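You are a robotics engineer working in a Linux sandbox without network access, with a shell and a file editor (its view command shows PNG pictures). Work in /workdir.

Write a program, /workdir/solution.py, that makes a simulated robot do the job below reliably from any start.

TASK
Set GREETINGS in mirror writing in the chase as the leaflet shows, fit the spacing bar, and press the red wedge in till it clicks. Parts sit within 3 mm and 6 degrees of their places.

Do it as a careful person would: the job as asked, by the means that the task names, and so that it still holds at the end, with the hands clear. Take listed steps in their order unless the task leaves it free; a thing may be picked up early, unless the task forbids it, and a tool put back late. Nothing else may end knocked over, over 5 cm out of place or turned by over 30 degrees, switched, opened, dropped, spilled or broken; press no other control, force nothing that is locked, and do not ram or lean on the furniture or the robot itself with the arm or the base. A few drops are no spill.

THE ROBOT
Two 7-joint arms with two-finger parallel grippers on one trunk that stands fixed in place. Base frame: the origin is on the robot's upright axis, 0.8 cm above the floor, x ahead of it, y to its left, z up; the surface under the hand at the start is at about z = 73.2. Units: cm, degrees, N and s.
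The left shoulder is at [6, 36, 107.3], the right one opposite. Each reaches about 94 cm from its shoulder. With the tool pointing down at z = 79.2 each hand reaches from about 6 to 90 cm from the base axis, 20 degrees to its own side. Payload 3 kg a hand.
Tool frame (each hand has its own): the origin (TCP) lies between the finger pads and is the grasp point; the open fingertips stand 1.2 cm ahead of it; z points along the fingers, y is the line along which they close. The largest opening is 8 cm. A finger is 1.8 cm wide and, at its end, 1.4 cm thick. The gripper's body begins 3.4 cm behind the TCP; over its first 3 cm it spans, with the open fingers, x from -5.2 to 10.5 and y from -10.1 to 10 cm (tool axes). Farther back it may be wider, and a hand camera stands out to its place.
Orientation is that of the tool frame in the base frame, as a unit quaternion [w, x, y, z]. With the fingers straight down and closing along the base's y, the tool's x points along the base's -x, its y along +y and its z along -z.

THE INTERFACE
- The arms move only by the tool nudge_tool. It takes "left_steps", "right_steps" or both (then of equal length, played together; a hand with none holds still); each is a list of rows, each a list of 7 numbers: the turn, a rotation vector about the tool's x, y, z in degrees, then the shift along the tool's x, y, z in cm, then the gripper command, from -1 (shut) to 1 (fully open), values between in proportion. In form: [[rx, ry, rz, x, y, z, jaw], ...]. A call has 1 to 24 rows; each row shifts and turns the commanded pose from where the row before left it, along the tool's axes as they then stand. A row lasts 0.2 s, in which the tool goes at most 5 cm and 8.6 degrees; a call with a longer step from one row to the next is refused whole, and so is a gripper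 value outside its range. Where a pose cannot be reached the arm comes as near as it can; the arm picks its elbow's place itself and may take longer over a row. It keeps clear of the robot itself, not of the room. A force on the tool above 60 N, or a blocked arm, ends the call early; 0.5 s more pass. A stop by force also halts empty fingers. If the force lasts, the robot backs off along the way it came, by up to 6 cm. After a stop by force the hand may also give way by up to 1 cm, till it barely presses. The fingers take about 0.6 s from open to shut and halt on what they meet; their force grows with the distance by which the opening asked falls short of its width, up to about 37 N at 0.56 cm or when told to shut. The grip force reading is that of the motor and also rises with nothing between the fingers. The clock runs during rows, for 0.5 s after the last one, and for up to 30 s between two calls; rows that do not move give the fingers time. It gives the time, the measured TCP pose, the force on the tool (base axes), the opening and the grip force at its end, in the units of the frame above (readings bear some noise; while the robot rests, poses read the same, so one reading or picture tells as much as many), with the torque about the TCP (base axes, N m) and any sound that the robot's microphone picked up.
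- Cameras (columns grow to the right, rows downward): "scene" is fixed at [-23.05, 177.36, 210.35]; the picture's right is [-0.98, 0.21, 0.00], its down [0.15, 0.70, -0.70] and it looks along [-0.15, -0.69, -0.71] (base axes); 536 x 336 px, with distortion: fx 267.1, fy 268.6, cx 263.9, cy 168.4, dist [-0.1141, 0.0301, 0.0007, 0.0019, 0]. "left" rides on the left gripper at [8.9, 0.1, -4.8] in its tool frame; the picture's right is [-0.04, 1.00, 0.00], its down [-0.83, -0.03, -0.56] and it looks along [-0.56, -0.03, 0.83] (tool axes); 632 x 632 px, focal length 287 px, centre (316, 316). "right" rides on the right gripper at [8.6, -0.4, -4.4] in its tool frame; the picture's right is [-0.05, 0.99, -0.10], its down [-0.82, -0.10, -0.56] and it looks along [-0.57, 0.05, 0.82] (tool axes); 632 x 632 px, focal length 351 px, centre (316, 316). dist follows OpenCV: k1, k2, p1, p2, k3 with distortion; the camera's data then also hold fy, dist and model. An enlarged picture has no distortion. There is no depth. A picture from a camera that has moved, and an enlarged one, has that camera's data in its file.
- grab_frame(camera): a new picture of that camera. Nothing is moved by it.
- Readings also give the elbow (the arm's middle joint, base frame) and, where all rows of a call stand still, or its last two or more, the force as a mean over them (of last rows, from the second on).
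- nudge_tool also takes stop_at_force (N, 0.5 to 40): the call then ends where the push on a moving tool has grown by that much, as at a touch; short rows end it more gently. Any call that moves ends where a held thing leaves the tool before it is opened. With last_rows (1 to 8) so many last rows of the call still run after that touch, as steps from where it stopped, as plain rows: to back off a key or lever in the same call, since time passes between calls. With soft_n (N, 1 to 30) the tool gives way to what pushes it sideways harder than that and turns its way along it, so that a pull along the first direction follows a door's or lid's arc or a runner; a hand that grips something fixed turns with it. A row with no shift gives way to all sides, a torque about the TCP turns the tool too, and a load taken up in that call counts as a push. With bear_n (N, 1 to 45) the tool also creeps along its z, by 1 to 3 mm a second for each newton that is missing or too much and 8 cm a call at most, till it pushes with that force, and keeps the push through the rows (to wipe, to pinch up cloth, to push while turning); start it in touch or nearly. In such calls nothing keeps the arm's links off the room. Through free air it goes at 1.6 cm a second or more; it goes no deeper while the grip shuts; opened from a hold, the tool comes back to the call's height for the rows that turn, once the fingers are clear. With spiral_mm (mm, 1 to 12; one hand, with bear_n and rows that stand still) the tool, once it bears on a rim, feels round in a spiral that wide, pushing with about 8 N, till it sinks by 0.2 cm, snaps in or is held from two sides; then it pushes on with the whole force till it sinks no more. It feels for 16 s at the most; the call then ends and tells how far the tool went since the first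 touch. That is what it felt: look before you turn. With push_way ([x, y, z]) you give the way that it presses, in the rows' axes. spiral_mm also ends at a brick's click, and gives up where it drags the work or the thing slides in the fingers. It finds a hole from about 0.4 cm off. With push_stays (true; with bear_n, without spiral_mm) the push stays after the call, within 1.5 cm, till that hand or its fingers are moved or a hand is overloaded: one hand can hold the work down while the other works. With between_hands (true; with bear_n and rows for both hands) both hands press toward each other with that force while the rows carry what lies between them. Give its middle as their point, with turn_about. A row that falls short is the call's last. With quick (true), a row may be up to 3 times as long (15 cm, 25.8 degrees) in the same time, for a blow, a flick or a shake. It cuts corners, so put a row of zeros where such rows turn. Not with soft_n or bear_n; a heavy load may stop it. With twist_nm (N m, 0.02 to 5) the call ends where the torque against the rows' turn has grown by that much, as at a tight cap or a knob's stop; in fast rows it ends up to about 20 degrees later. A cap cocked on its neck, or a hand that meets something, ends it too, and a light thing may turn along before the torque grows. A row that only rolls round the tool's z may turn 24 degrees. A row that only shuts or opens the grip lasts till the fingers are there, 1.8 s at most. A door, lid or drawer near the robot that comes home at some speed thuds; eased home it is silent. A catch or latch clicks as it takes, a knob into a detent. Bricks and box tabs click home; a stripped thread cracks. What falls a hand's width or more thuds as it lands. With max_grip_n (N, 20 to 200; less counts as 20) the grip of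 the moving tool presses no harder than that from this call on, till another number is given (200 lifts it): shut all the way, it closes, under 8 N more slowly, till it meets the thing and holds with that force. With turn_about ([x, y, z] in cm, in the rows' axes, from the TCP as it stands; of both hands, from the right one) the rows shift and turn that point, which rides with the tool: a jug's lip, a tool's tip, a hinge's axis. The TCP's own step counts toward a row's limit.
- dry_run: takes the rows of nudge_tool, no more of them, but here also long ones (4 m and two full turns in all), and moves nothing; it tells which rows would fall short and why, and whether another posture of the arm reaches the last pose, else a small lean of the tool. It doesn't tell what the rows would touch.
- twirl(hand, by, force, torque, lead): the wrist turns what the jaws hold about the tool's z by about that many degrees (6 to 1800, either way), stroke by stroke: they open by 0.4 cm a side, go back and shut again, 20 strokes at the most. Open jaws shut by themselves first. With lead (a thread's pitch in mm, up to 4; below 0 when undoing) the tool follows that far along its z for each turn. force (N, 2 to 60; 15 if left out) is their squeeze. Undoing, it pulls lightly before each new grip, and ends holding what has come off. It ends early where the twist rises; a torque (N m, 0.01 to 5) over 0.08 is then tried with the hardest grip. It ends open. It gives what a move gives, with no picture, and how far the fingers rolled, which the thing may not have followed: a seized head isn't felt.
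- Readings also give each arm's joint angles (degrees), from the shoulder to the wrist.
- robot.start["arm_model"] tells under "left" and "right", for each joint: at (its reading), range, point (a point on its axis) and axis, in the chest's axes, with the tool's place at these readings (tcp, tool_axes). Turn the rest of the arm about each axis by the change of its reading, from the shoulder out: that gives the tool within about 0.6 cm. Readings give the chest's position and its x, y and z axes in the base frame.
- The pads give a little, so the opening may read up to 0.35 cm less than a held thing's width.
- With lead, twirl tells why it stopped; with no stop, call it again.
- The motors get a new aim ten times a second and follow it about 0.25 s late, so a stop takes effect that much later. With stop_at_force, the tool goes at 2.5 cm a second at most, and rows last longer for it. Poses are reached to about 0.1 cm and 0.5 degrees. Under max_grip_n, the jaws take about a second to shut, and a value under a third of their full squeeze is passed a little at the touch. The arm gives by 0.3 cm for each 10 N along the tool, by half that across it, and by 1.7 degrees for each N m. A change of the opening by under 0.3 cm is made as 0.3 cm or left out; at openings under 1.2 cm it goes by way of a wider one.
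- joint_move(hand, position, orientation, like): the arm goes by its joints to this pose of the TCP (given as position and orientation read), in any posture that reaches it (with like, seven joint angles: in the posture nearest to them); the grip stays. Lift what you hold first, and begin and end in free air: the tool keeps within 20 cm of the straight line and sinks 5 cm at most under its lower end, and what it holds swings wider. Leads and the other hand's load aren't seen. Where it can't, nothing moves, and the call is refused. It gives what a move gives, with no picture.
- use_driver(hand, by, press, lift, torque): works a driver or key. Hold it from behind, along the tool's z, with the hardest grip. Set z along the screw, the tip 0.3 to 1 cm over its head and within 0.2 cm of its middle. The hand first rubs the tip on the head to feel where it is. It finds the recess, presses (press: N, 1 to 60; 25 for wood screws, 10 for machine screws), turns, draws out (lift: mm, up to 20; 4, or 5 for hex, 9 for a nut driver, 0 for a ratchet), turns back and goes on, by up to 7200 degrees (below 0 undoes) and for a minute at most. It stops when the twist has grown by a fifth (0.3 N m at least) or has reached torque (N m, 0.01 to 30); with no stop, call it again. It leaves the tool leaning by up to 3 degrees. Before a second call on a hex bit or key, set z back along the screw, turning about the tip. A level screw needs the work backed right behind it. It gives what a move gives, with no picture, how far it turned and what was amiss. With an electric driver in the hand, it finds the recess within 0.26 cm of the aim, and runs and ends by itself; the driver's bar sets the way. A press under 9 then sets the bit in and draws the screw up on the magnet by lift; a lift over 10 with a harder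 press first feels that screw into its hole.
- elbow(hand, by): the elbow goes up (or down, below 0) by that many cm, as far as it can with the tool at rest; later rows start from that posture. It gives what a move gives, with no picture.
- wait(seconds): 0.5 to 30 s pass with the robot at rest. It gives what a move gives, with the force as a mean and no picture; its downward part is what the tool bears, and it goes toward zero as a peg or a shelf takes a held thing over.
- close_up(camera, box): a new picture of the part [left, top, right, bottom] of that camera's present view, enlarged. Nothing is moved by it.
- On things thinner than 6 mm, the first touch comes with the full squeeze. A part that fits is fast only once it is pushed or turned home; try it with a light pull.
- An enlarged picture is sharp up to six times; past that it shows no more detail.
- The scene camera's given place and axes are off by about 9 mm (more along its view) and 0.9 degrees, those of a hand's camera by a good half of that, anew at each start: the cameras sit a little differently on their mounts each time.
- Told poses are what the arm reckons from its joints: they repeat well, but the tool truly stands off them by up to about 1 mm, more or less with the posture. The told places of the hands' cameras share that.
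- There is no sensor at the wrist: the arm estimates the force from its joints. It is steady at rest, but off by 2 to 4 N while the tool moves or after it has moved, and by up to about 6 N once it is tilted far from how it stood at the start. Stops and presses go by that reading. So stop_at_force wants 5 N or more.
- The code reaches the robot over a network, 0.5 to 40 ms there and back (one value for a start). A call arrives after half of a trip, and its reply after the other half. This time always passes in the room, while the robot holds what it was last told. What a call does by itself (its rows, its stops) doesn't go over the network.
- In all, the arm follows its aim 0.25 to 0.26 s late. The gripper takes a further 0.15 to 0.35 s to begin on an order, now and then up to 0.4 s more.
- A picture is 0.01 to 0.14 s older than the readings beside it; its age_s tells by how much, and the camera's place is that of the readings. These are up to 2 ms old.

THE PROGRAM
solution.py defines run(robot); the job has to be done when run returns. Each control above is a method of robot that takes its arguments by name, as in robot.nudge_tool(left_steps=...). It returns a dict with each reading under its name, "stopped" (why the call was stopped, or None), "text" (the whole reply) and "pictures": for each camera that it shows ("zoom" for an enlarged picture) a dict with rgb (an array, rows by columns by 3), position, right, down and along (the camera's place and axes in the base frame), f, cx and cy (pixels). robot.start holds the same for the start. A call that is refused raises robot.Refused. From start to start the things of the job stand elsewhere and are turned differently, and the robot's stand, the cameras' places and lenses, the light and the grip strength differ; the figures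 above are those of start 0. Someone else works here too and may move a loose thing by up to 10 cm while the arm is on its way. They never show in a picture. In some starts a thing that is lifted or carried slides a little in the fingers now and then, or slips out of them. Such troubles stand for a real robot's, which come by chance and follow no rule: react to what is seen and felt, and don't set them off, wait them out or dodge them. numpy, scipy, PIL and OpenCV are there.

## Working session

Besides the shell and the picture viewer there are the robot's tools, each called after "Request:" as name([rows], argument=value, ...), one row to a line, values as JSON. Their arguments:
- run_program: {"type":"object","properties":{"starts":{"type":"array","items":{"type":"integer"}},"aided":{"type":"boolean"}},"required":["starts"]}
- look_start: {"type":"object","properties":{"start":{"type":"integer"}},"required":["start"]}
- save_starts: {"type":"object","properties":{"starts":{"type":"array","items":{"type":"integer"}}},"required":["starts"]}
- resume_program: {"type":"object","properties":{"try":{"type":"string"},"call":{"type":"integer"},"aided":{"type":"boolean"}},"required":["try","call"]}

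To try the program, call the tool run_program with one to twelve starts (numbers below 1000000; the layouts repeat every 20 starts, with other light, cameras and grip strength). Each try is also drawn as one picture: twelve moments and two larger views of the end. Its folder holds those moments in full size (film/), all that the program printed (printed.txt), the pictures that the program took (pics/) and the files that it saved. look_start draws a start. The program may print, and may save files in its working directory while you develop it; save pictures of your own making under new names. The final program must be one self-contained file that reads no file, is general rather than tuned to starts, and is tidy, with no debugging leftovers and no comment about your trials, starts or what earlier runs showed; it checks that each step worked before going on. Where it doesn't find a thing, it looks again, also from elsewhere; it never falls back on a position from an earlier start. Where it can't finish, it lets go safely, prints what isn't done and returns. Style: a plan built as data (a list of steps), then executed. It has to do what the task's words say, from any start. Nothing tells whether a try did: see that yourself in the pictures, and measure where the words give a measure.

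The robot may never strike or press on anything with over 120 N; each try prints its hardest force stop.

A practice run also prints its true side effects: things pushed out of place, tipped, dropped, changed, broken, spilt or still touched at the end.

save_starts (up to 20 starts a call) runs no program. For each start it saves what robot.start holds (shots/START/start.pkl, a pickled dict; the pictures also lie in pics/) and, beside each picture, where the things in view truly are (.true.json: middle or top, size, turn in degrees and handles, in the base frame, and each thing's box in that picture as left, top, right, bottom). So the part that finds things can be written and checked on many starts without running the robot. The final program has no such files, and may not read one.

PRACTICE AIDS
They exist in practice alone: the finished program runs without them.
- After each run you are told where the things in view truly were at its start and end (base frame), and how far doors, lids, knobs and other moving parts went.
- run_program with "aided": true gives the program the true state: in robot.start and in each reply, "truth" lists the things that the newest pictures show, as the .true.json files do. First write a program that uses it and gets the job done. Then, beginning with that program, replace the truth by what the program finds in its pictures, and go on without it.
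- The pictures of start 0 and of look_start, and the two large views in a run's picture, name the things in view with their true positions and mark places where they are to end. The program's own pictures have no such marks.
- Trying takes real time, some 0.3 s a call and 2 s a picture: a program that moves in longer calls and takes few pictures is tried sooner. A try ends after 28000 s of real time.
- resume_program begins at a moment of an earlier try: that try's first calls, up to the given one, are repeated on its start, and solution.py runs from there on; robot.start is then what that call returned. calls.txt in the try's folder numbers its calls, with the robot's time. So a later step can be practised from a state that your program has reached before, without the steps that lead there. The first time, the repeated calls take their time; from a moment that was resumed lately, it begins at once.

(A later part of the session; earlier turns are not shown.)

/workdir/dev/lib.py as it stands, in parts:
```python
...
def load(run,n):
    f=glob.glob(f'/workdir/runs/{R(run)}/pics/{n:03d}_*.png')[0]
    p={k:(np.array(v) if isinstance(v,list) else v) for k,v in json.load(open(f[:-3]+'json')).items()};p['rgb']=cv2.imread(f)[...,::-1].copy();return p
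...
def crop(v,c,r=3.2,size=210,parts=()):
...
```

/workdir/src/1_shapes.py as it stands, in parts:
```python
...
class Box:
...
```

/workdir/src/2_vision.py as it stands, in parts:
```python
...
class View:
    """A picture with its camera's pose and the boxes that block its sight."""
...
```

```bash
cd /workdir && cat src/5_*.py src/7_*.py
```

```text
# ---------------------------------------------------------------- choosing grips

HOVER, FINGER_ROOM = 4.5, 0.28
TILTS = (0, -6, 6, -12, 12, -17, 18)


@dataclass
class Transfer:
    """One carry: the arm, its tool's pose in the part's frame, and where the part goes."""
    arm: Arm
    grip: np.ndarray
    goal: np.ndarray
    cost: float
    final: bool


def grip_on(part, quarter, offset, tilt, depth):
    """The tool's pose in the part's frame, with the pads' lowest corner at this depth under the upper face."""
    rise = PAD_HALF * (np.cos(np.radians(tilt)) + np.sin(np.radians(abs(tilt))))
    return (shift(z=-part.size[2] / 2) @ part.upper_face @ turn(z=quarter)
            @ hand_pose((-offset, 0, part.extent[2] / 2 + rise - depth), 0, tilt) @ shift(z=-PAD_MIDDLE))


def final_grips(part):
    """Grips that can put the part in the chase, with their cost. They take the part's front and back, high up and
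    away from its neighbour, so that the fingers stay clear."""
    if part.kind == "bar":
        stances = itertools.product((0, 180), (0, 2.5, 5.0))
    else:
        overhang = np.clip(PAD_HALF + 0.2 - part.size[0] / 2, 0, 0.35)
        stances = [(0, overhang), (180, -overhang)]
    depth = part.size[2] - POCKET_DEPTH * part.scale - 0.3 if part.kind in LETTERS else 0.75
    for (quarter, offset), tilt in itertools.product(stances, TILTS):
        yield grip_on(part, quarter, offset, tilt, depth), abs(tilt) / 4 + abs(offset) / 2


def plain_grips(part, depth):
    """Grips that merely lift the part as it lies, with their cost."""
    if part.kind == "bar":
        stances = itertools.product((0, 180), (0, 0.11, 0.22))
    else:
        stances = itertools.product((0, 90, 180, 270), (0, -0.12, 0.12, -0.24, 0.24))
    for (quarter, share), tilt in itertools.product(stances, (*TILTS, 24, 30, 36)):
        offset = share * part.extent[quarter // 90 % 2]
        yield grip_on(part, quarter, offset, tilt, depth + abs(tilt) / 110), abs(tilt) / 15 + abs(offset) / 2


def tipping_grips(part):
    """Slanting grips from which the hand can tip a toppled part toward upright, each with the part's attitude when
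    it is let go: far enough over to fall the rest of the quarter turn."""
    for quarter in () if part.kind == "bar" else (0, 90, 180, 270):
        side = part.upper_face @ turn(z=quarter)
        if side[2, 0] > 0.5 or side[2, 2] < -0.5:
            offset = 0.6 - part.extent[quarter // 90 % 2] / 2
            depth = min(part.extent[2] - 0.22, part.extent[2] / 2 + 0.8)
            yield grip_on(part, quarter, offset, 46, depth), turn(y=-73) @ inverse(side)


def span(part, grip):
    """The part's width between the fingers."""
    return abs(grip[:3, 1]) @ part.size


class Planner:
    """Chooses the arm and the grip for a part, by way of a free spot on the table where no one grip will do."""

    def __init__(self, bench):
        self.bench = bench
        self.balked = []

    def room(self, arm, part, grip, obstacles, margin=FINGER_ROOM):
        skin = apply(part.pose @ grip, arm.skin(span(part, grip) + 2 * margin))
        return self.bench.clearance(skin, obstacles, part.middle[2] - part.height / 2)

    def effort(self, arm, part, grip, obstacles):
        """The cost of having the hand in this grip on the part, infinite where it cannot be there."""
        tool = part.pose @ grip
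        strain = max(arm.strain(tool), arm.strain(raised(tool, HOVER)))
        if strain == np.inf:
            return strain
        room = self.room(arm, part, grip, obstacles)
        failures = sum(np.less(apart(tool, tried), (1.5, 20)).all() for tried in self.balked)
        return strain + 6 * max(0, 0.3 - room) + 2 * failures if room > 0.05 else np.inf

    def opening(self, arm, part, grip):
        """As wide an opening as the neighbours allow."""
        obstacles = self.bench.obstacles(but=[part])
        margin = next((margin for margin in (0.7, 0.55, 0.4)
                       if self.room(arm, part, grip, obstacles, margin) > 0.25), FINGER_ROOM)
        return span(part, grip) + 2 * margin

    def insertions(self, part, goal):
        obstacles = self.bench.obstacles(but=[part])
        released = replace(part, pose=self.let_go(part, goal))
        ways = [Transfer(arm, grip, goal, cost + self.effort(arm, released, grip, obstacles), True)
                for arm in self.bench.arms for grip, cost in final_grips(part)]
        if part.kind in REVERSIBLE:
            ways += [replace(way, grip=turn(z=180) @ way.grip, goal=goal @ turn(z=180)) for way in ways]
        return [way for way in ways if way.cost < np.inf]

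    @staticmethod
    def let_go(part, goal):
        """About where the part is when the fingers open: the bar and the wedge are too low to be carried home."""
        return raised(goal, {"bar": 1.45, "wedge": 1.1}.get(part.kind, 0))

    def tippings(self, part):
        obstacles = self.bench.obstacles(but=[part])
        ways = [Transfer(arm, grip, rest.pose, cost + self.effort(arm, rest, grip, obstacles), False)
                for grip, attitude in tipping_grips(part) for rest, cost in self.rests(part, attitude)
                for arm in self.bench.arms]
        return [way for way in ways if way.cost < np.inf]

    def pickups(self, part, but=()):
        """The ways to lift the part, with as deep a grip as its surroundings allow."""
        obstacles = self.bench.obstacles(but=[part, *but])
        for depth in (1.3, 0.95, 0.6):
            ways = [Transfer(arm, grip, None, cost + self.effort(arm, part, grip, obstacles), False)
                    for grip, cost in plain_grips(part, depth) for arm in self.bench.arms]
            ways = sorted((way for way in ways if way.cost < np.inf), key=lambda way: way.cost)
            if ways and ways[0].cost < 2:
                break
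        return ways

    def free_spots(self, part):
        """Places on the bare table in front of the chase and the trays, handiest first."""
        bench = self.bench
        x, y = np.meshgrid(np.arange(42, bench.chase.place[0] - 6, 2.0), np.arange(-26, 27, 2.0))
        spots = np.column_stack([x.ravel(), y.ravel(), np.full(x.size, bench.table + 2)])
        reach = part.size[:2].max() / 2
        free = bench.chase.box.distance(spots) > reach + 4
        free &= apply(inverse(bench.chase.pose), spots)[:, 1] < 0
        for box in bench.on_trays:
            free &= box.distance(spots) > reach + 8
        for other in bench.loose:
            if other is not part:
                free &= other.box.distance(spots) > reach + 3.5
        cost = abs(spots[:, 1] - bench.chase.place[1] / 3) / 2 + abs(spots[:, 0] - 60)
        chosen = []
        for spot in spots[free][np.argsort(cost[free])]:
            if all(np.linalg.norm(spot - other) > 7 for other in chosen):
                chosen.append(spot)
        return chosen[:5]

    def rests(self, part, attitude):
        """The part in this attitude on each free spot and facing every way, with the cost of the spot."""
        height = self.bench.table + replace(part, pose=attitude).height / 2
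        return [(replace(part, pose=shift(x, y, height) @ turn(z=yaw) @ attitude @ shift(z=part.size[2] / 2)), rank / 3)
                for rank, (x, y, _) in enumerate(self.free_spots(part)) for yaw in range(0, 360, 15)]

    def stopovers(self, part, sequels):
        """Carries to a free spot, turned so that one of the sequels, if any are given, can follow."""
        pickups = self.pickups(part)
        obstacles = self.bench.obstacles(but=[part])
        sequels = sorted(sequels, key=lambda way: way.cost)[:4]
        ways = []
        for rest, cost in self.rests(part, inverse(part.upper_face)):
            cost += min((way.cost + self.carry(way.arm, way.grip, rest.pose, way.goal) for way in sequels
                         if way.final or self.room(way.arm, rest, way.grip, obstacles) > 0.15), default=np.inf
                        ) if sequels else 0
            if cost < np.inf:
                ways += [replace(way, goal=rest.pose, cost=3 + cost + way.cost
                                 + self.carry(way.arm, way.grip, rest.pose, part.pose)) for way in pickups[:12]]
        ways = sorted((way for way in ways if way.cost < np.inf), key=lambda way: way.cost)[:40]
        return [way for way in ways if self.effort(way.arm, replace(part, pose=way.goal), way.grip, obstacles) < np.inf]

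    def resting_place(self, arm):
        """The handiest free spot for what the arm holds: flat if the grip allows it, or else as it is held."""
        part, grip, obstacles = arm.held, inverse(arm.load.pose), self.bench.obstacles()
        for attitude in (inverse(part.upper_face), shift(*-part.place) @ part.pose):
            rests = [rest for rest, _ in self.rests(part, attitude)]
            costs = [self.effort(arm, rest, grip, obstacles) + self.carry(arm, grip, rest.pose, part.pose)
                     + apart(rest.pose, part.pose)[0] / 20 for rest in rests]
            if min(costs, default=np.inf) < np.inf:
                return rests[np.argmin(costs)].pose
        raise Trouble(f"there is no free spot for the {part.kind}")

    def presser(self, wedge):
        """The arm and the pose in which its shut fingertips lie on the wedge, clear of the letter beside it."""
        obstacles = self.bench.obstacles()
        options = [(arm, wedge.pose @ hand_pose((-0.35, 0, 0), quarter, tilt) @ shift(z=-FINGERTIP), abs(tilt))
                   for arm in self.bench.arms for quarter in (0, 180) for tilt in (0, -5, 5, -10, 10, -16, 16)]
        costs = [max(arm.strain(tool), arm.strain(raised(tool, HOVER))) + tilt / 4 + arm.parked / 2
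                 if self.bench.clearance(apply(raised(tool, 1), arm.skin(0)), obstacles) > 0 else np.inf
                 for arm, tool, tilt in options]
        if min(costs) == np.inf:
            raise Trouble("neither arm gets at the wedge")
        return options[np.argmin(costs)][:2]

    @staticmethod
    def carry(arm, grip, here, there):
        """The cost of holding the part here, and of the turn that takes it there."""
        strain = max(arm.strain(here @ grip), arm.strain(raised(here @ grip, HOVER)))
        return strain + abs(arm.heading(here @ grip) - arm.heading(there @ grip)) / 180 if strain < np.inf else strain

    def choose(self, part, goal=None):
        """The next carry on the part's way to its goal in the chase, or just out of the way; None if there is none."""
        sequels = []
        if goal is not None:
            sequels = self.tippings(part) if part.toppled else self.insertions(part, goal)
            if not sequels:
                raise Trouble(f"neither arm can bring the {part.kind} to its place")
        obstacles = self.bench.obstacles(but=[part])
        ways = [replace(way, cost=way.cost + self.effort(way.arm, part, way.grip, obstacles)
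                        + self.carry(way.arm, way.grip, part.pose, way.goal)) for way in sequels]
        for way in sorted(ways + self.stopovers(part, sequels), key=lambda way: way.cost)[:25]:
            if way.cost < np.inf and self.confirmed(part, way):
                return way
        return None

    def confirmed(self, part, way):
        """Has the robot check the whole path of a carry."""
        arm, opening = way.arm, span(part, way.grip) + 1.4
        pick, put = part.pose @ way.grip, way.goal @ way.grip
        out = self.bench.route(arm, arm.aim, pick, opening)
        over = self.bench.route(arm, pick, put, opening, replace(part, pose=inverse(way.grip)))
        if out is None or over is None:
            return False
        self.bench.make_way(arm)
        return arm.reaches(out + over)

    def blocker(self, part):
        """A neighbour that can be lifted and whose going frees the part; one of the word's letters if possible."""
        near = [other for other in self.bench.loose if other is not part and other.box.distance(part.middle) < 5]
        near.sort(key=lambda other: (other.kind in SPARES, other.box.distance(part.middle)))
        movable = [other for other in near if self.pickups(other)]
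        freeing = [other for other in movable if self.pickups(part, but=[other])]
        return next(iter(freeing or (movable if self.pickups(part, but=near) else [])), None)


# ---------------------------------------------------------------- the plan

@dataclass(frozen=True)
class Step:
    purpose: str
    action: object
    slot: int = None
    tries: int = 3


PLAN = [
    Step("find the chase and the leaflet", Typesetter.survey),
    Step("calibrate the hand cameras", Typesetter.calibrate),
    Step("find all the parts", Typesetter.take_stock),
    *(Step(f"set letter {slot + 1}, {letter}", Typesetter.set_letter, slot, 8) for slot, letter in enumerate(WORD)),
    Step("fit the spacing bar", Typesetter.fit_bar, BAR, 8),
    Step("put the red wedge in its gap", Typesetter.insert_wedge, WEDGE, 8),
    Step("press the wedge in till it clicks", Typesetter.press_wedge),
    Step("put back any spare letter that was moved", Typesetter.return_spares),
    Step("check that every part sits in its place", Typesetter.proofread),
    Step("take the hands clear", Typesetter.clear_hands),
]


def carry_out(step, typesetter):
    if step.slot is None:
        step.action(typesetter)
    elif step.slot not in typesetter.bench.seated:
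        step.action(typesetter, step.slot)


def execute(plan, typesetter, setback):
    """Works through the plan, going back to the first empty slot after a setback. Returns the steps left undone."""
    failures = dict.fromkeys(plan, 0)
    number, upset = 0, False
    while number < len(plan) and failures[plan[number]] < plan[number].tries:
        try:
            if upset:
                typesetter.recover()
                empty = [index for index, step in enumerate(plan) if step.slot not in (None, *typesetter.bench.seated)]
                number, upset = min([number, *empty]), False
            carry_out(plan[number], typesetter)
            number += 1
        except setback as trouble:
            print(f"While trying to {plan[number].purpose}: {trouble}.")
            failures[plan[number]] += 1
            upset = True
    return plan[number:]


def run(robot):
    typesetter, setback = Typesetter(robot), (Trouble, robot.Refused)
    undone = execute(PLAN, typesetter, setback)
    if not undone:
        print("Done: the type is set, the bar is in and the wedge has clicked.")
        return
    for measure in (typesetter.free_hands, typesetter.give_up):
        try:
            measure()
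        except setback as trouble:
            print(f"While letting go: {trouble}.")
    print("Not done: " + "; ".join(step.purpose for step in undone) + ".")
```

```bash
cd /workdir && cat src/6_*.py
```

```text
# ---------------------------------------------------------------- the work

HARDEST_PRESS = 50.0


def seat_of(slot):
    """Where a part's top belongs in the chase's frame, at nominal size: letters from the right along the front."""
    width, depth, height = SHAPES[KINDS[slot]].size
    front, top = -POCKET_WIDTH / 2, height - POCKET_DEPTH
    if slot == BAR:
        return np.array([0, (front + BLOCK_DEPTH + POCKET_WIDTH / 2) / 2, top])
    if slot == WEDGE:
        return np.array([(width - POCKET_LENGTH) / 2 + 0.06, front + BLOCK_DEPTH / 2 + 0.02, top])
    taken = sum(SHAPES[letter].size[0] + LETTER_GAP for letter in WORD[:slot + 1])
    return np.array([POCKET_LENGTH / 2 - taken + width / 2, front + depth / 2, top])


class Typesetter:
    """The steps of the job. Each one checks its own result and raises Trouble where that is not right."""

    def __init__(self, robot):
        self.bench = Bench(robot)
        self.planner = Planner(self.bench)
        self.borrowed = []

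    def seat_pose(self, slot):
        return self.bench.chase.pose @ shift(*seat_of(slot) * self.bench.scale)

    # -- looking

    def survey(self):
        self.bench.survey()

    def calibrate(self):
        self.bench.calibrate_cameras()

    def take_stock(self):
        self.bench.search(KINDS)
        self.bench.on_trays = [part.box for part in self.bench.loose]

    def check_chase(self, arm, others=()):
        """Measures the chase from where the hand is."""
        bench, view = self.bench, arm.snap()
        boxes = [part.box.grown(0.15) for part in (*bench.in_chase(), *others)]
        sighting = best_of(fit([view], bench.chase, reach, lift=0.3, lean=0.2, blockers=boxes) for reach in (0.3, 1.5))
        if sighting.match < 0.7 or sighting.visible < 0.15:
            raise Trouble("the chase is not where it was")
        bench.chase.pose = levelled(sighting.part.pose)

    def check_load(self, arm):
        """Measures how the part sits in the fingers, since it may have slid."""
        held = arm.held
        if not self.still_held(arm):
            raise Trouble(f"the {held.kind} is no longer in the fingers")
        view = arm.zoom(held.box.grown(0.6).skin(1))
        boxes = [part.box.grown(0.1) for part in self.bench.in_chase()]
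        slides = sorted(itertools.product((0, -0.4, 0.4), (0, 0.3, 0.6), (0, -8, 8, -16, 16, -28, 28)),
                        key=lambda slide: np.linalg.norm(np.divide(slide, (1, 1.5, 20))))
        sightings = []
        for along, down, swing in slides:
            slid = arm.pose @ shift(along, 0, down + 1) @ turn(y=swing) @ shift(z=-1) @ arm.load.pose
            sightings.append(fit([view], replace(held, pose=slid), 0.2, slide=0.5, lift=0.5, lean=10, blockers=boxes))
            if sightings[-1].match > 0.88:
                break
        if not best_of(sightings).sure:
            raise Trouble(f"cannot make out the {held.kind} in the fingers")
        arm.load = replace(held, pose=inverse(arm.pose) @ best_of(sightings).part.pose)

    @staticmethod
    def still_held(arm):
        return abs(arm.width - span(arm.load, inverse(arm.load.pose))) < 0.6

    def seen_seated(self, view, slot, tolerance, least_match):
        """The slot's part if the view shows it standing level within the tolerance of its seat, or else None."""
        bench = self.bench
        ideal = Part(KINDS[slot], self.seat_pose(slot), bench.scale)
        boxes = [other.box.grown(-0.1) for other in (bench.chase, *bench.in_chase())]
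        sighting = best_of(fit_about([view], replace(ideal, solid=solid), 0.3, 0.1, blockers=boxes)
                           for solid in (True, False))
        distance, angle = apart(ideal.pose, sighting.part.pose)
        legible = ideal.kind in LETTERS and sighting.match > 0.82
        present = legible or sighting.match > least_match and sighting.contrast > 0.2
        return sighting.part if present and distance < tolerance and angle < 6 else None

    def check_seat(self, view, slot, tolerance):
        """Records the slot as filled if its part sits in it and the slots before it are filled, or else as empty."""
        bench = self.bench
        expected = bench.seated.pop(slot, None)
        in_turn = all(earlier in bench.seated for earlier in range(slot))
        part = in_turn and self.seen_seated(view, slot, tolerance, 0.6 if expected else 0.8)
        if part:
            bench.seated[slot] = replace(part, pose=inverse(bench.chase.pose) @ part.pose)
            bench.loose = [other for other in bench.loose if part.box.distance(other.middle) > 0]
        elif expected:
            bench.lose(replace(expected, pose=self.seat_pose(slot)))

    def inspect(self, arm, slot, tolerance=0.45):
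        """Checks from where the hand is that a part has ended up in its seat."""
        part = Part(KINDS[slot], self.seat_pose(slot), self.bench.scale)
        self.bench.seated[slot] = replace(part, pose=inverse(self.bench.chase.pose) @ part.pose)
        self.check_chase(arm)
        self.check_seat(arm.zoom(part.box.grown(1.5).skin(2)), slot, tolerance)
        if slot not in self.bench.seated:
            raise Trouble(f"the {part.kind} does not sit in its place")

    def review(self, tolerance):
        """Looks at the chase from above to see how far it is filled."""
        bench = self.bench
        arm = bench.face(bench.chase.place, 22)
        if not arm:
            raise Trouble("neither camera gets over the chase")
        self.check_chase(arm)
        view = arm.zoom(ring(bench.chase.place, 12))
        for slot in range(len(KINDS)):
            self.check_seat(view, slot, tolerance)

    # -- carrying

    def pick(self, part, way):
        """Looks at the part from close by and lifts it; False if it has moved and the grip must be chosen anew."""
        bench, arm, grip = self.bench, way.arm, way.grip
        expected = part.pose
        bench.travel(arm, raised(part.pose @ grip, HOVER), WIDEST if part.kind == "bar" else span(part, grip) + 2)
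        if part not in bench.scan(arm, part.place, 13 if part.kind == "bar" else 7):
            return False
        distance, angle = apart(expected, part.pose)
        if distance > 1 or angle > 8 or self.planner.effort(arm, part, grip, bench.obstacles(but=[part])) == np.inf:
            return False
        tool, outward = part.pose @ grip, (part.pose @ part.upper_face)[:3, 2]
        arm.opening = self.planner.opening(arm, part, grip)
        arm.go(shift(*2 * outward) @ tool, pace=1.5, dwell=1)
        arm.settle(shift(*2 * outward) @ tool)
        arrived = not arm.move(tool, pace=0.5, stop_at_force=7) and arm.pose[2, 3] < tool[2, 3] + 0.2
        if arrived:
            arm.set_jaws(0)
        if not arrived or abs(arm.width - span(part, grip) + 0.1) > 0.35:
            bench.lose(part)
            self.planner.balked.append(tool)
            arm.set_jaws(max(arm.width, span(part, grip)) + 2 * FINGER_ROOM * arrived)
            raise Trouble(f"the fingers did not get hold of the {part.kind}")
        bench.loose.remove(part)
        held = replace(part, pose=inverse(arm.pose) @ part.pose, solid=True)
        arm.load = replace(held, pose=shift(y=-held.middle[1]) @ held.pose)
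        arm.go(raised(tool, 1.0), pace=0.6)
        return True

    @staticmethod
    def release(arm):
        part = arm.held.settled()
        arm.load = None
        arm.set_jaws(arm.width + 0.9)
        arm.go(raised(arm.aim, HOVER), pace=1.5, dwell=1)
        return part

    def set_down(self, arm, goal):
        """Stands the held part on the table or a tray, by touch."""
        self.bench.travel(arm, arm.holding(raised(goal, CRUISE)))
        self.check_load(arm)
        arm.go(arm.holding(raised(goal, CRUISE)))
        arm.move(arm.holding(raised(goal, 0.6)), pace=0.5, stop_at_force=7)
        arm.move(arm.holding(raised(goal, -0.4)), pace=0.2, stop_at_force=5)
        if arm.held.place[2] > goal[2, 3] + 1.2:
            arm.go(arm.holding(raised(goal, CRUISE + 2)))
            self.bench.scan(arm, goal[:3, 3], 7)
            raise Trouble(f"something lies where the {arm.load.kind} was to stand")
        self.bench.loose.append(self.release(arm))

    def next_carry(self, slot):
        """What to carry next and how: whatever lies loose on the chase, the slot's part, or one that hems it in."""
        planner, strays, kind = self.planner, self.bench.strays(), KINDS[slot]
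        choices = strays or [part for part in self.bench.loose if part.kind == kind]
        goal = self.seat_pose(slot) if len(strays) < 2 and choices[0].kind == kind else None
        options = [(way, part) for part in choices if (way := planner.choose(part, goal))]
        if not options:
            blockers = filter(None, map(planner.blocker, choices))
            options = [(way, part) for part in blockers if (way := planner.choose(part))]
        if not options:
            raise Trouble(f"neither hand can get a grip on the {choices[0].kind}")
        return min(options, key=lambda option: (not option[0].final, option[0].cost))

    def fetch(self, slot):
        """Gets the slot's part into a grip that can seat it, and returns the arm that holds it."""
        for _ in range(14):
            self.bench.search(KINDS)
            way, part = self.next_carry(slot)
            if not self.pick(part, way):
                continue
            if way.final:
                way.arm.load.pose = way.arm.load.pose @ inverse(way.goal) @ self.seat_pose(slot)
                return way.arm
            if part.kind in SPARES:
                self.borrowed.append((part.kind, replace(way, goal=part.pose)))
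            self.set_down(way.arm, way.goal)
        raise Trouble(f"the {KINDS[slot]} could not be fetched")

    def lower_in(self, slot, offset, descent):
        """Fetches the slot's part, measures it and the chase at an offset over the seat, and lowers it under guard
        along the tool poses that descent gives. Returns the arm."""
        arm = self.fetch(slot)
        self.bench.travel(arm, arm.holding(self.seat_pose(slot) @ shift(*offset, CRUISE - 0.6)))
        for _ in range(2):
            self.check_chase(arm, [arm.held])
            self.check_load(arm)
            path = descent(arm, self.seat_pose(slot))
            if arm.strain(path[-1]) == np.inf and not arm.reaches(path):
                raise Trouble(f"the {KINDS[slot]} has turned too far in the fingers")
            above = arm.holding(self.seat_pose(slot) @ shift(*offset, 2.8))
            arm.go(above, pace=1, dwell=1)
            arm.settle(above)
            if not arm.move(*path, pace=0.35, stop_at_force=8):
                return arm
            arm.go(raised(arm.aim, 1), raised(above, 0.5), pace=1, dwell=1)
        raise Trouble(f"the {KINDS[slot]} meets something on its way into the chase")

    def lowest(self, arm, pose, over):
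        """The tool's pose with its load at this pose, but at the height where the fingertips just clear another slot."""
        tool = arm.holding(pose)
        return raised(tool, 0.12 - apply(inverse(self.seat_pose(over)) @ tool, arm.skin(arm.width))[:, 2].min())

    # -- setting

    def set_letter(self, slot):
        """The letter goes down where there is room, and is slid up to the front wall and its neighbour."""
        def descent(arm, seat):
            return [arm.holding(seat @ shift(-0.8, 0.4, 0.22))]

        arm = self.lower_in(slot, (-0.8, 0.4), descent)
        front, snug, home = (arm.holding(self.seat_pose(slot) @ shift(*offset))
                             for offset in ((-0.3, -0.03, 0.2), (0.08, -0.03, 0.15), (0, -0.02, -0.03)))
        arm.move(front, snug, pace=0.2, dwell=1, stop_at_force=8)
        arm.move(home, pace=0.2, stop_at_force=8)
        self.release(arm)
        self.inspect(arm, slot)

    def fit_bar(self, slot):
        """The bar's near end is dipped into the chase behind the letters and slid up to the wall; then it drops in."""
        def dipped(arm, seat, along, back):
            way = np.sign(arm.load.pose[0, 0])
            return self.lowest(arm, seat @ shift(way * along, back) @ turn(y=5 * way), 0)

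        def descent(arm, seat):
            behind, against = dipped(arm, seat, -1, 0.3), dipped(arm, seat, -1, -0.03)
            return [raised(behind, 1.1), raised(against, 0.8), against]

        arm = self.lower_in(slot, (0, 0.4), descent)
        arm.move(dipped(arm, self.seat_pose(slot), 0.7, -0.03), pace=0.12, stop_at_force=5)
        self.release(arm)
        self.inspect(arm, slot)

    def insert_wedge(self, slot):
        def descent(arm, seat):
            return [arm.holding(seat @ shift(-0.25, -0.1, 1.5)), arm.holding(seat @ shift(z=1.2)),
                    self.lowest(arm, seat, BAR)]

        arm = self.lower_in(slot, (-0.3, -0.1), descent)
        for each in self.bench.arms:
            each.heard_click = False
        self.release(arm)
        self.inspect(arm, slot, 0.8)

    def press_wedge(self):
        """Presses with shut fingers, a few newtons more each time, until the click is heard."""
        bench = self.bench
        wedge = Part("wedge", self.seat_pose(WEDGE), bench.scale)
        arm, tool = self.planner.presser(wedge)
        bench.travel(arm, raised(tool, HOVER), 0)
        self.check_chase(arm)
        tool = self.seat_pose(WEDGE) @ inverse(wedge.pose) @ tool
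        arm.go(raised(tool, 1.5), pace=1.5, dwell=1)
        arm.settle(raised(tool, 1.5))
        unloaded = arm.force
        arm.move(raised(tool, -0.3), pace=0.25, stop_at_force=6)
        for _ in range(22):
            clicked = any(each.heard_click for each in bench.arms)
            if arm.move(raised(arm.aim, -0.2), dwell=1) or clicked or (arm.force - unloaded)[2] > HARDEST_PRESS:
                break
        arm.go(raised(tool, HOVER), pace=1, dwell=1)
        if not any(each.heard_click for each in bench.arms):
            raise Trouble("the wedge did not click")

    def return_spares(self):
        """Puts back any spare letter that had to be moved to get at another."""
        while self.borrowed:
            kind, way = self.borrowed[-1]
            self.bench.search([kind])
            if not self.pick(next(part for part in self.bench.loose if part.kind == kind), way):
                raise Trouble(f"the spare {kind} is not where it was left")
            self.set_down(way.arm, way.goal)
            self.borrowed.pop()

    def proofread(self):
        self.review(0.3)
        astray = [kind for slot, kind in enumerate(KINDS) if slot not in self.bench.seated]
        if astray:
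            raise Trouble(f"out of place: {', '.join(astray)}")

    def clear_hands(self):
        for arm in self.bench.arms:
            self.bench.park(arm)

    # -- after a setback

    def free_hands(self):
        """Lifts the hands off the work, and stands what they still hold on the table."""
        for arm in self.bench.arms:
            if arm.load and not self.still_held(arm):
                self.bench.lose(self.release(arm))
            if not arm.parked:
                arm.go(raised(arm.aim, max(0, self.bench.table + 8 - arm.aim[2, 3])), pace=1.5, dwell=1)
            if arm.load:
                self.set_down(arm, self.planner.resting_place(arm))

    def recover(self):
        self.free_hands()
        if self.bench.on_trays:
            self.bench.relocate_chase()
            self.review(0.45)

    def give_up(self):
        """Lowers anything still held until it rests on something, lets go, and takes the hands clear."""
        for arm in self.bench.arms:
            if arm.load:
                arm.move(raised(arm.aim, self.bench.table + 1.5 - arm.aim[2, 3]), pace=0.4, stop_at_force=5)
                self.release(arm)
        self.clear_hands()
```

```bash
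cd /workdir && ls dev && cat dev/mk.sh dev/mkdrop.sh dev/foot.py dev/lib.py dev/ed.py dev/rep2.py
```

```text
bartest.py
base.py
chasegeo.py
dropdata.py
ed.py
extract.py
fallen2.py
fallen_proto.py
fallentest.py
foot.py
foot_survey.py
geo11.pkl
lib.py
masks.pkl
mk.sh
mkdrop.sh
mont.py
mosaic.py
only_bar.py
plantest.py
plantest2.py
poly.py
ratios.py
rep.py
rep2.py
resume.py
seattest.py
summ.py
summ2.py
cd /workdir; cat src/[0-9]_*.py $1 > solution.py; python3 -c "import ast;ast.parse(open('solution.py').read())"
sh dev/mk.sh dev/foot.py
sed -i "s/^DROP=0$/DROP=$1/; s/^DROPKINDS=KINDS/DROPKINDS=$2/; s/^MAXDROPS=5/MAXDROPS=${3:-6}/" solution.py


def tilt_of(pose): return np.degrees(np.arccos(np.clip(pose[2, 2], -1, 1)))
import pickle,time,traceback,io,base64,zlib
RESUME=None
DROP=0
DROPKINDS=KINDS
MAXDROPS=5
np.set_printoptions(precision=2,suppress=True,linewidth=170)
_run=run
def run(robot):
    LOG=open('log.txt','w')
    now=[0.,0]
    def log(*a): print(f'{now[0]:.0f}s #{now[1]}',*a,file=LOG,flush=True)
    globals()['log']=log
    T={};DR=[];STEP=[0];RNG=np.random.default_rng(int(robot.start['pictures']['left']['rgb'].sum()))
    def note(d):
        now[0]=d.get('t',now[0])
        if d.get('truth'):
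            for n in {t['name'] for t in d['truth']}: T[n]=[t for t in d['truth'] if t['name']==n]
        if d.get('stopped'): log('  STOPPED',d['stopped'][:70],d['left_ft_force'],d['right_ft_force'])
        for l in d['text'].split('\n'):
            if not l.startswith(('t:','left_','right_','chest','left joints','right joints','taken','every row')) and 'times;' not in l and not d.get('stopped'): log('  text:',l[:130],*([d['left_ft_force'],d['right_ft_force']] if 'heard' in l else []))
        return d
    note(robot.start)
    def hook(n):
        f=getattr(robot,n)
        def g(**k):
            now[1]+=1
            if n=='nudge_tool' and DROP and len(k)==1 and B[0]:
                (key,rows),=k.items();arm=next(a for a in B[0].bench.arms if key.startswith(a.side))
                if arm.load and arm.load.kind in DROPKINDS and len(rows)>6 and len(DR)<MAXDROPS and RNG.random()<DROP and DR.count(STEP[0])<1:
                    DR.append(STEP[0]);i=RNG.integers(1,len(rows)-1);rows=(rows+[[0.]*7]*4)[:i+3]
                    rows=rows[:i]+[r[:6]+[(arm.width+.9)/4-1] for r in rows[i:]]+[[0.]*6+[(arm.width+.9)/4-1]]*2+[[0.]*6+[-1.]]*4
                    d=dict(note(f(**{key:rows})));d['stopped']='the held thing left the tool';log('DROP row',i);return d
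            return note(f(**k))
        setattr(robot,n,g)
    for n in ('grab_frame','close_up','nudge_tool','dry_run'): hook(n)
    def cmp(p):
        ts=[t for n,l in T.items() for t in l if n==f'letter {p.kind.lower()} block' or (len(p.kind)>1 and p.kind in n)]
        if not ts: return ''
        t=min(ts,key=lambda t:np.linalg.norm(p.middle[:2]-t['centre'][:2]))
        return f"truth err {p.box.pose[:3,3]-t['centre']} {wrapped(yaw_of(p.pose)-t['yaw']):.1f} tilt {t['tilt']}"
    def wrap(owner,name,after=None,before=None):
        f=getattr(owner,name) if owner else globals()[name]
        def g(*a,**k):
            if before: before(*a,**k)
            r=f(*a,**k)
            if after: after(r,*a,**k)
            return r
        if owner: setattr(owner,name,g)
        else: globals()[name]=g
    last=[None];B=[None]
    SNAP={}
    class P(pickle.Pickler):
        def persistent_id(s,o):
            if o is robot: return 'robot'
            if isinstance(o,type) and globals().get(o.__name__) is o and o is not Rotation: return o.__name__
            if isinstance(o,np.ndarray) and o.size>1e5: return o.shape
    class U(pickle.Unpickler):
        def persistent_load(s,i): return robot if i=='robot' else np.ones(i,np.float32) if isinstance(i,tuple) else _C[i]
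    _C={k:v for k,v in globals().items() if isinstance(v,type)}
    def begin(s,t):
        log('==',s.purpose);B[0]=t;STEP[0]=s
        f=io.BytesIO();P(f).dump(t);SNAP[now[1]]=(PLAN.index(s),base64.b64encode(zlib.compress(f.getvalue())).decode())
    wrap(None,'carry_out',before=begin)
    wrap(None,'adjust',lambda r,tr:log('adjust',[len(t) for t in tr],r[0][:3,3],rotation_of(r[0]),'miss',round(r[2],4),'scale',round(np.mean([p.scale for p in r[1] if p.kind not in SPARES]),4),cmp(r[1][0])))
    def gr(w,p):
        g=inverse(p.upper_face)@w.grip
        return f"q{np.degrees(np.arctan2(-g[0,1],g[1,1])):.0f} tilt{np.degrees(np.arcsin(g[2,0])):.0f} lie{tilt_of(p.pose):.0f}>{tilt_of(w.goal):.0f}"
    wrap(Typesetter,'pick',lambda r,s,p,w:log(' pick',p.kind,w.arm.side,'final' if w.final else f'via {w.goal[:2,3]}',gr(w,p),f'cost {w.cost:.1f}',r,p.place,f'w {w.arm.width}'))
    wrap(Typesetter,'check_load',lambda r,s,a:log('  load',f'm{last[0].match:.2f}',a.load.place,f'{tilt_of(a.pose@a.load.pose):.1f}',cmp(replace(a.load,pose=a.pose@a.load.pose))))
    wrap(Typesetter,'check_chase',lambda r,s,*a:log('  chase',f'm{last[0].match:.2f} v{last[0].visible:.2f}',s.bench.chase.place,f'{yaw_of(s.bench.chase.pose):.2f} {tilt_of(s.bench.chase.pose):.2f}'))
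    def seat(r,s,v,slot,tol,least):
        d=inverse(s.seat_pose(slot))@FA[0].part.pose
        log(' SEAT' if least<.7 else ' next',KINDS[slot],tol,d[:2,3],f'{yaw_of(d):.1f} m{FA[0].match:.2f} v{FA[0].visible:.2f} c{FA[0].contrast:.2f}',('' if r else 'OFF') if least<.7 else 'ACCEPTED' if r else '')
    wrap(Typesetter,'seen_seated',seat)
    NF=[0]
    def fallen(r,views,lost,centre,radius,others):
        log('  FALLEN',lost.kind,len(views),r and f'{r.middle-[0,0,B[0].bench.table]} lie {tilt_of(r.pose):.0f} moved {np.linalg.norm((r.middle-centre)[:2]):.1f}',cmp(r or lost))
        pickle.dump(dict(kind=lost.kind,scale=lost.scale,centre=centre,T=dict(T),others=[(x.pose,x.half) for x in others],views=[(v.pose,v.focal,v.centre,(v.image-6).astype(np.uint8),[(x.pose,x.half) for x in v.blockers]) for v in views]),open(f'fall{now[1]}.pkl','wb'))
    wrap(None,'find_fallen',fallen)
    wrap(Bench,'look_for',before=lambda s,l:log('  LOOKFOR',l.kind,l.solid,l.place))
    FA=[None];wrap(None,'best_of',lambda r,*a,**k:FA.__setitem__(0,r))
    def sc(r,s,a,c,rad):
        if r:
            p=min(r,key=lambda p:np.linalg.norm(p.place-c))
            log('  scan',rad,''.join(q.kind[0] for q in r),p.kind,cmp(p))
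        else: log('  scan',rad,'nothing')
    wrap(Bench,'scan',sc)
    SI=open('sight.txt','w')
    def rec(r,v,kinds,*a):
        for f in r: print(now[1],f.part.kind,f'{f.match:.2f} {f.contrast:.2f} {f.visible:.2f} {v.eye[2]-f.part.place[2]:.0f} {f.part.scale:.3f}',cmp(f.part),file=SI,flush=True)
    wrap(None,'recognise',rec)
    wrap(None,'fit_about',lambda f,v,g,*a,**k:g.kind=='bar' and log('   barfit',len(v),f'm{f.match:.2f} v{f.visible:.2f}',cmp(f.part)))
    REC=[];PIC=[0]
    def seen(r,*a):
        if not hasattr(r,'number'): r.number=PIC[0];PIC[0]+=1
    wrap(Arm,'snap',seen);wrap(Arm,'zoom',seen)
    def fitted(r,v,g,reach,**k):
        v=v[0]
        if last[0] is None or last[0].view is not v or last[0].part.kind!=g.kind or r.match>last[0].match: last[0]=r
        if (g.solid or g.kind in('chase','bar')) and not (REC and REC[-1]['n']==v.number):
            REC.append(dict(n=v.number,call=now[1],pose=v.pose,blockers=[(b.pose,b.half) for b in (*v.blockers,*k.get('blockers',()))],guess=(g.kind,g.pose,g.scale,g.solid)))
    wrap(None,'fit',fitted)
    _T=Trouble.__init__
    Trouble.__init__=lambda s,*a:(log('TROUBLE',*a),_T(s,*a))[1]
    if RESUME:
        t=U(io.BytesIO(zlib.decompress(base64.b64decode(RESUME[1])))).load()
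        Typesetter.__init__=lambda s,r:s.__dict__.update(t.__dict__)
        del PLAN[:RESUME[0]]
    t0=time.process_time()
    try: _run(robot)
    finally:
        b=B[0].bench;log('cpu',time.process_time()-t0)
        pickle.dump(dict(T=T,SNAP=SNAP,REC=REC,mounts={a.side:a.mount for a in b.arms},table=b.table,scale=b.scale,chase=b.chase and b.chase.pose,leaflet=b.leaflet and (b.leaflet.pose,b.leaflet.half),loose=[(p.kind,p.pose,p.scale) for p in b.loose],seated=[(p.kind,p.pose,p.scale) for p in b.seated.values()]),open('state.pkl','wb'))
import glob,pickle,sys,time
exec(compile(''.join(open(f).read() for f in sorted(glob.glob('/workdir/src/[0-9]_*.py'))),'src','exec'))
np.set_printoptions(precision=3,suppress=True,linewidth=170)
import json,os
def load(run,n):
    f=glob.glob(f'/workdir/runs/{R(run)}/pics/{n:03d}_*.png')[0]
    p={k:(np.array(v) if isinstance(v,list) else v) for k,v in json.load(open(f[:-3]+'json')).items()};p['rgb']=cv2.imread(f)[...,::-1].copy();return p
def state(run): return pickle.load(open(glob.glob(f'/workdir/runs/{R(run)}/state.pkl')[0],'rb'))
def draw(v,parts,col=(0,255,0),gamma=.75):
    im=(255*(np.clip(v.image-6,0,255)/255)**gamma).astype(np.uint8)[...,::-1].copy()
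    for p in parts:
        for u,s in zip(v.pixels(p.outline),v.sees(p.outline,[p.box.grown(-.01)])):
            if s: cv2.circle(im,(int(round(u[0])),int(round(u[1]))),0,col if s else (255,0,0),-1)
    return np.ascontiguousarray(im[::-1,::-1])

def views(run):
    S=state(run);fs=[f for f in sorted(glob.glob(f'/workdir/runs/{R(run)}/pics/*.png'),key=lambda f:int(os.path.basename(f).split('_')[0])) if not os.path.basename(f).startswith('000')]
    for r in S['REC']:
        n=int(os.path.basename(fs[r['n']]).split('_')[0]);v=View(load(run,n),np.eye(4),[Box(*b) for b in r['blockers']]);v.pose=r['pose'];v.n=n;v.call=r['call']
        yield v,Part(*r['guess'])
def R(run): return f'{run:03d}_*' if isinstance(run,int) else run.split('_')[0].zfill(3)+'_'+run.split('_')[1]
def drop(f):
    d=pickle.load(open(f,'rb'));vs=[]
    for pose,focal,centre,image,bl in d['views']:
        v=View.__new__(View);v.pose=v.told=pose;v.focal=focal;v.centre=centre;v.image=image.astype(np.float32)+6;v.blockers=[Box(*b) for b in bl];vs.append(v)
    d['views']=vs;d['known']=[Part(*k) for k in d['known']];d['chase']=Part('chase',d['chase'],d['scale']);return d
def crop(v,c,r=3.2,size=210,parts=()):
    u=v.pixels(np.array(c,float));h=r/v.pixel_size(np.array(c,float));k=size/2/h
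    M=np.array([[-k,0,size/2+k*u[0]],[0,-k,size/2+k*u[1]]])
    im=cv2.warpAffine(v.image-6,M,(size,size),flags=cv2.INTER_CUBIC)
    im=np.ascontiguousarray((255*(np.clip(im,0,255)/255)**.7).astype(np.uint8)[...,::-1])
    for p in parts:
        for q,s in zip(v.pixels(p.outline),v.sees(p.outline,[p.core])):
            if s: cv2.circle(im,tuple(np.round(M@[*q,1]).astype(int).tolist()),0,(0,255,0),-1)
    return im
def tilt_of(pose): return np.degrees(np.arccos(np.clip(pose[2, 2], -1, 1)))
def sub(f,a,b):
    f=f if '/' in f else [g for g in __import__('glob').glob('/workdir/src/*.py') if f in g][0]
    s=open(f).read(); assert s.count(a)==1,(f,a,s.count(a)); open(f,'w').write(s.replace(a,b))
def between(f,a,b,new):
    f=[g for g in __import__('glob').glob('/workdir/src/*.py') if f in g][0]
    s=open(f).read();i=s.index(a);j=s.index(b,i);open(f,'w').write(s[:i]+new+s[j:])
import sys,glob
for d in sorted(glob.glob(f'/workdir/runs/{int(sys.argv[1]):03d}_*'),key=lambda d:int(d.split('start')[1])):
    if len(sys.argv)>2 and d.split('start')[1] not in sys.argv[2:]: continue
    L=open(d+'/log.txt').read().split('\n')
    print('--',d.split('/')[-1],L[-2][:22],open(d+'/printed.txt').read().strip().split('\n')[-1][:40])
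    n=0
    for l in L:
        if ('TROUBLE' in l and 'slipped' not in l) or 'FALLEN' in l or 'OFF' in l or 'ACCEPTED' in l or 'LOOKFOR' in l and 'False' in l:
            n+=1
            if n<16: print('  ',l[:140].replace('truth ',''))
```

```bash
cd /workdir && cat >> dev/lib.py <<'E'
def fall(f):
    d=pickle.load(open(f,'rb'));vs=[]
    for pose,focal,centre,image,bl in d['views']:
        v=View.__new__(View);v.pose=v.told=pose;v.focal=focal;v.centre=centre;v.image=image.astype(np.float32)+6;v.blockers=[Box(*b) for b in bl];vs.append(v)
    d['views']=vs;d['others']=[Box(*b) for b in d['others']];return d
E
cat dev/fallentest.py; cat > /tmp/t.py <<'E'
exec(open('dev/lib.py').read())
rows=[]
for f in ['runs/019_start78/fall180.pkl','runs/019_start78/fall357.pkl','runs/019_start71/fall289.pkl']:
    d=fall(f);ts=d['T'][f"letter {d['kind'].lower()} block"];t=min(ts,key=lambda t:np.linalg.norm(d['centre']-t['centre']));print(t,d['centre'],d['scale'])
    rows.append(np.hstack([crop(v,t['centre'],4,300) for v in d['views']]+[np.zeros((300,300,3),np.uint8)]*(4-len(d['views']))))
cv2.imwrite('out/a.png',np.vstack(rows))
E
python3 /tmp/t.py
```

```text
exec(open('/workdir/dev/lib.py').read())
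_ink=inkiness;LAST=[]
_fit=fit
def fit(*a,**k):
    r=_fit(*a,**k);LAST.append(r);return r
def one(f):
    d=drop(f);t0=time.time();P=Part(d['kind'],np.eye(4),d['scale']);views=d['views'];LAST.clear()
    oth=[k.box for k in d['known']]
    p=find_fallen(views,P,d['centre'],9,oth)
    bl=[b.grown(-.1) for b in oth]
    L=sorted([(min(1,s.visible+.3)*s.match+.15*(i:=inkiness(views,s.part,bl)),i,s) for s in LAST[-72:]],key=lambda e:-e[0])
    b=L[0][2];alt=next(e for e in L if e[2].part.pose[:3,2]@b.part.pose[:3,2]<.7)
    print(f[-12:-4],d['kind'],d['truth']['tilt'],f'{time.time()-t0:.0f}s => m{b.match:.2f} v{b.visible:.2f} ink {L[0][1]:.1f} | alt {alt[2].match:.2f} {alt[1]:.1f} | tilt {tilt_of(b.part.pose):.0f}',np.round(b.part.box.pose[:3,3]-d['truth']['centre'],1),'' if p else 'NONE',flush=True)
    return f,b.part.pose
if __name__=='__main__':
    from multiprocessing import Pool
    cv2.setNumThreads(1)
    fs=[f for f in sorted(glob.glob('/workdir/runs/018*/drop*.pkl')) if len(sys.argv)<2 or any(a in f for a in sys.argv[1:])]
    r=dict(Pool(2).map(one,fs,1))
    if len(sys.argv)<2: pickle.dump(r,open('/tmp/res.pkl','wb'))
{'name': 'letter t block', 'centre': [68.6, -5.3, 75.8], 'size': [2.2, 3.2, 2.2], 'yaw': 161.0, 'tilt': 180, 'foot_top_z': [74.7, 76.9]} [68.538 -4.242 76.657] 0.9515349505325535
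{'name': 'letter t block', 'centre': [68.6, -5.3, 75.8], 'size': [2.2, 3.2, 2.2], 'yaw': 161.0, 'tilt': 180, 'foot_top_z': [74.7, 76.9]} [68.538 -4.242 76.657] 0.9515349505325535
{'name': 'letter n block', 'centre': [62.1, 2.4, 76.6], 'size': [2.9, 3.4, 2.3], 'yaw': -62.0, 'tilt': 0, 'foot_top_z': [75.4, 77.7]} [62.064 -1.885 76.639] 1.0053208037523667
```

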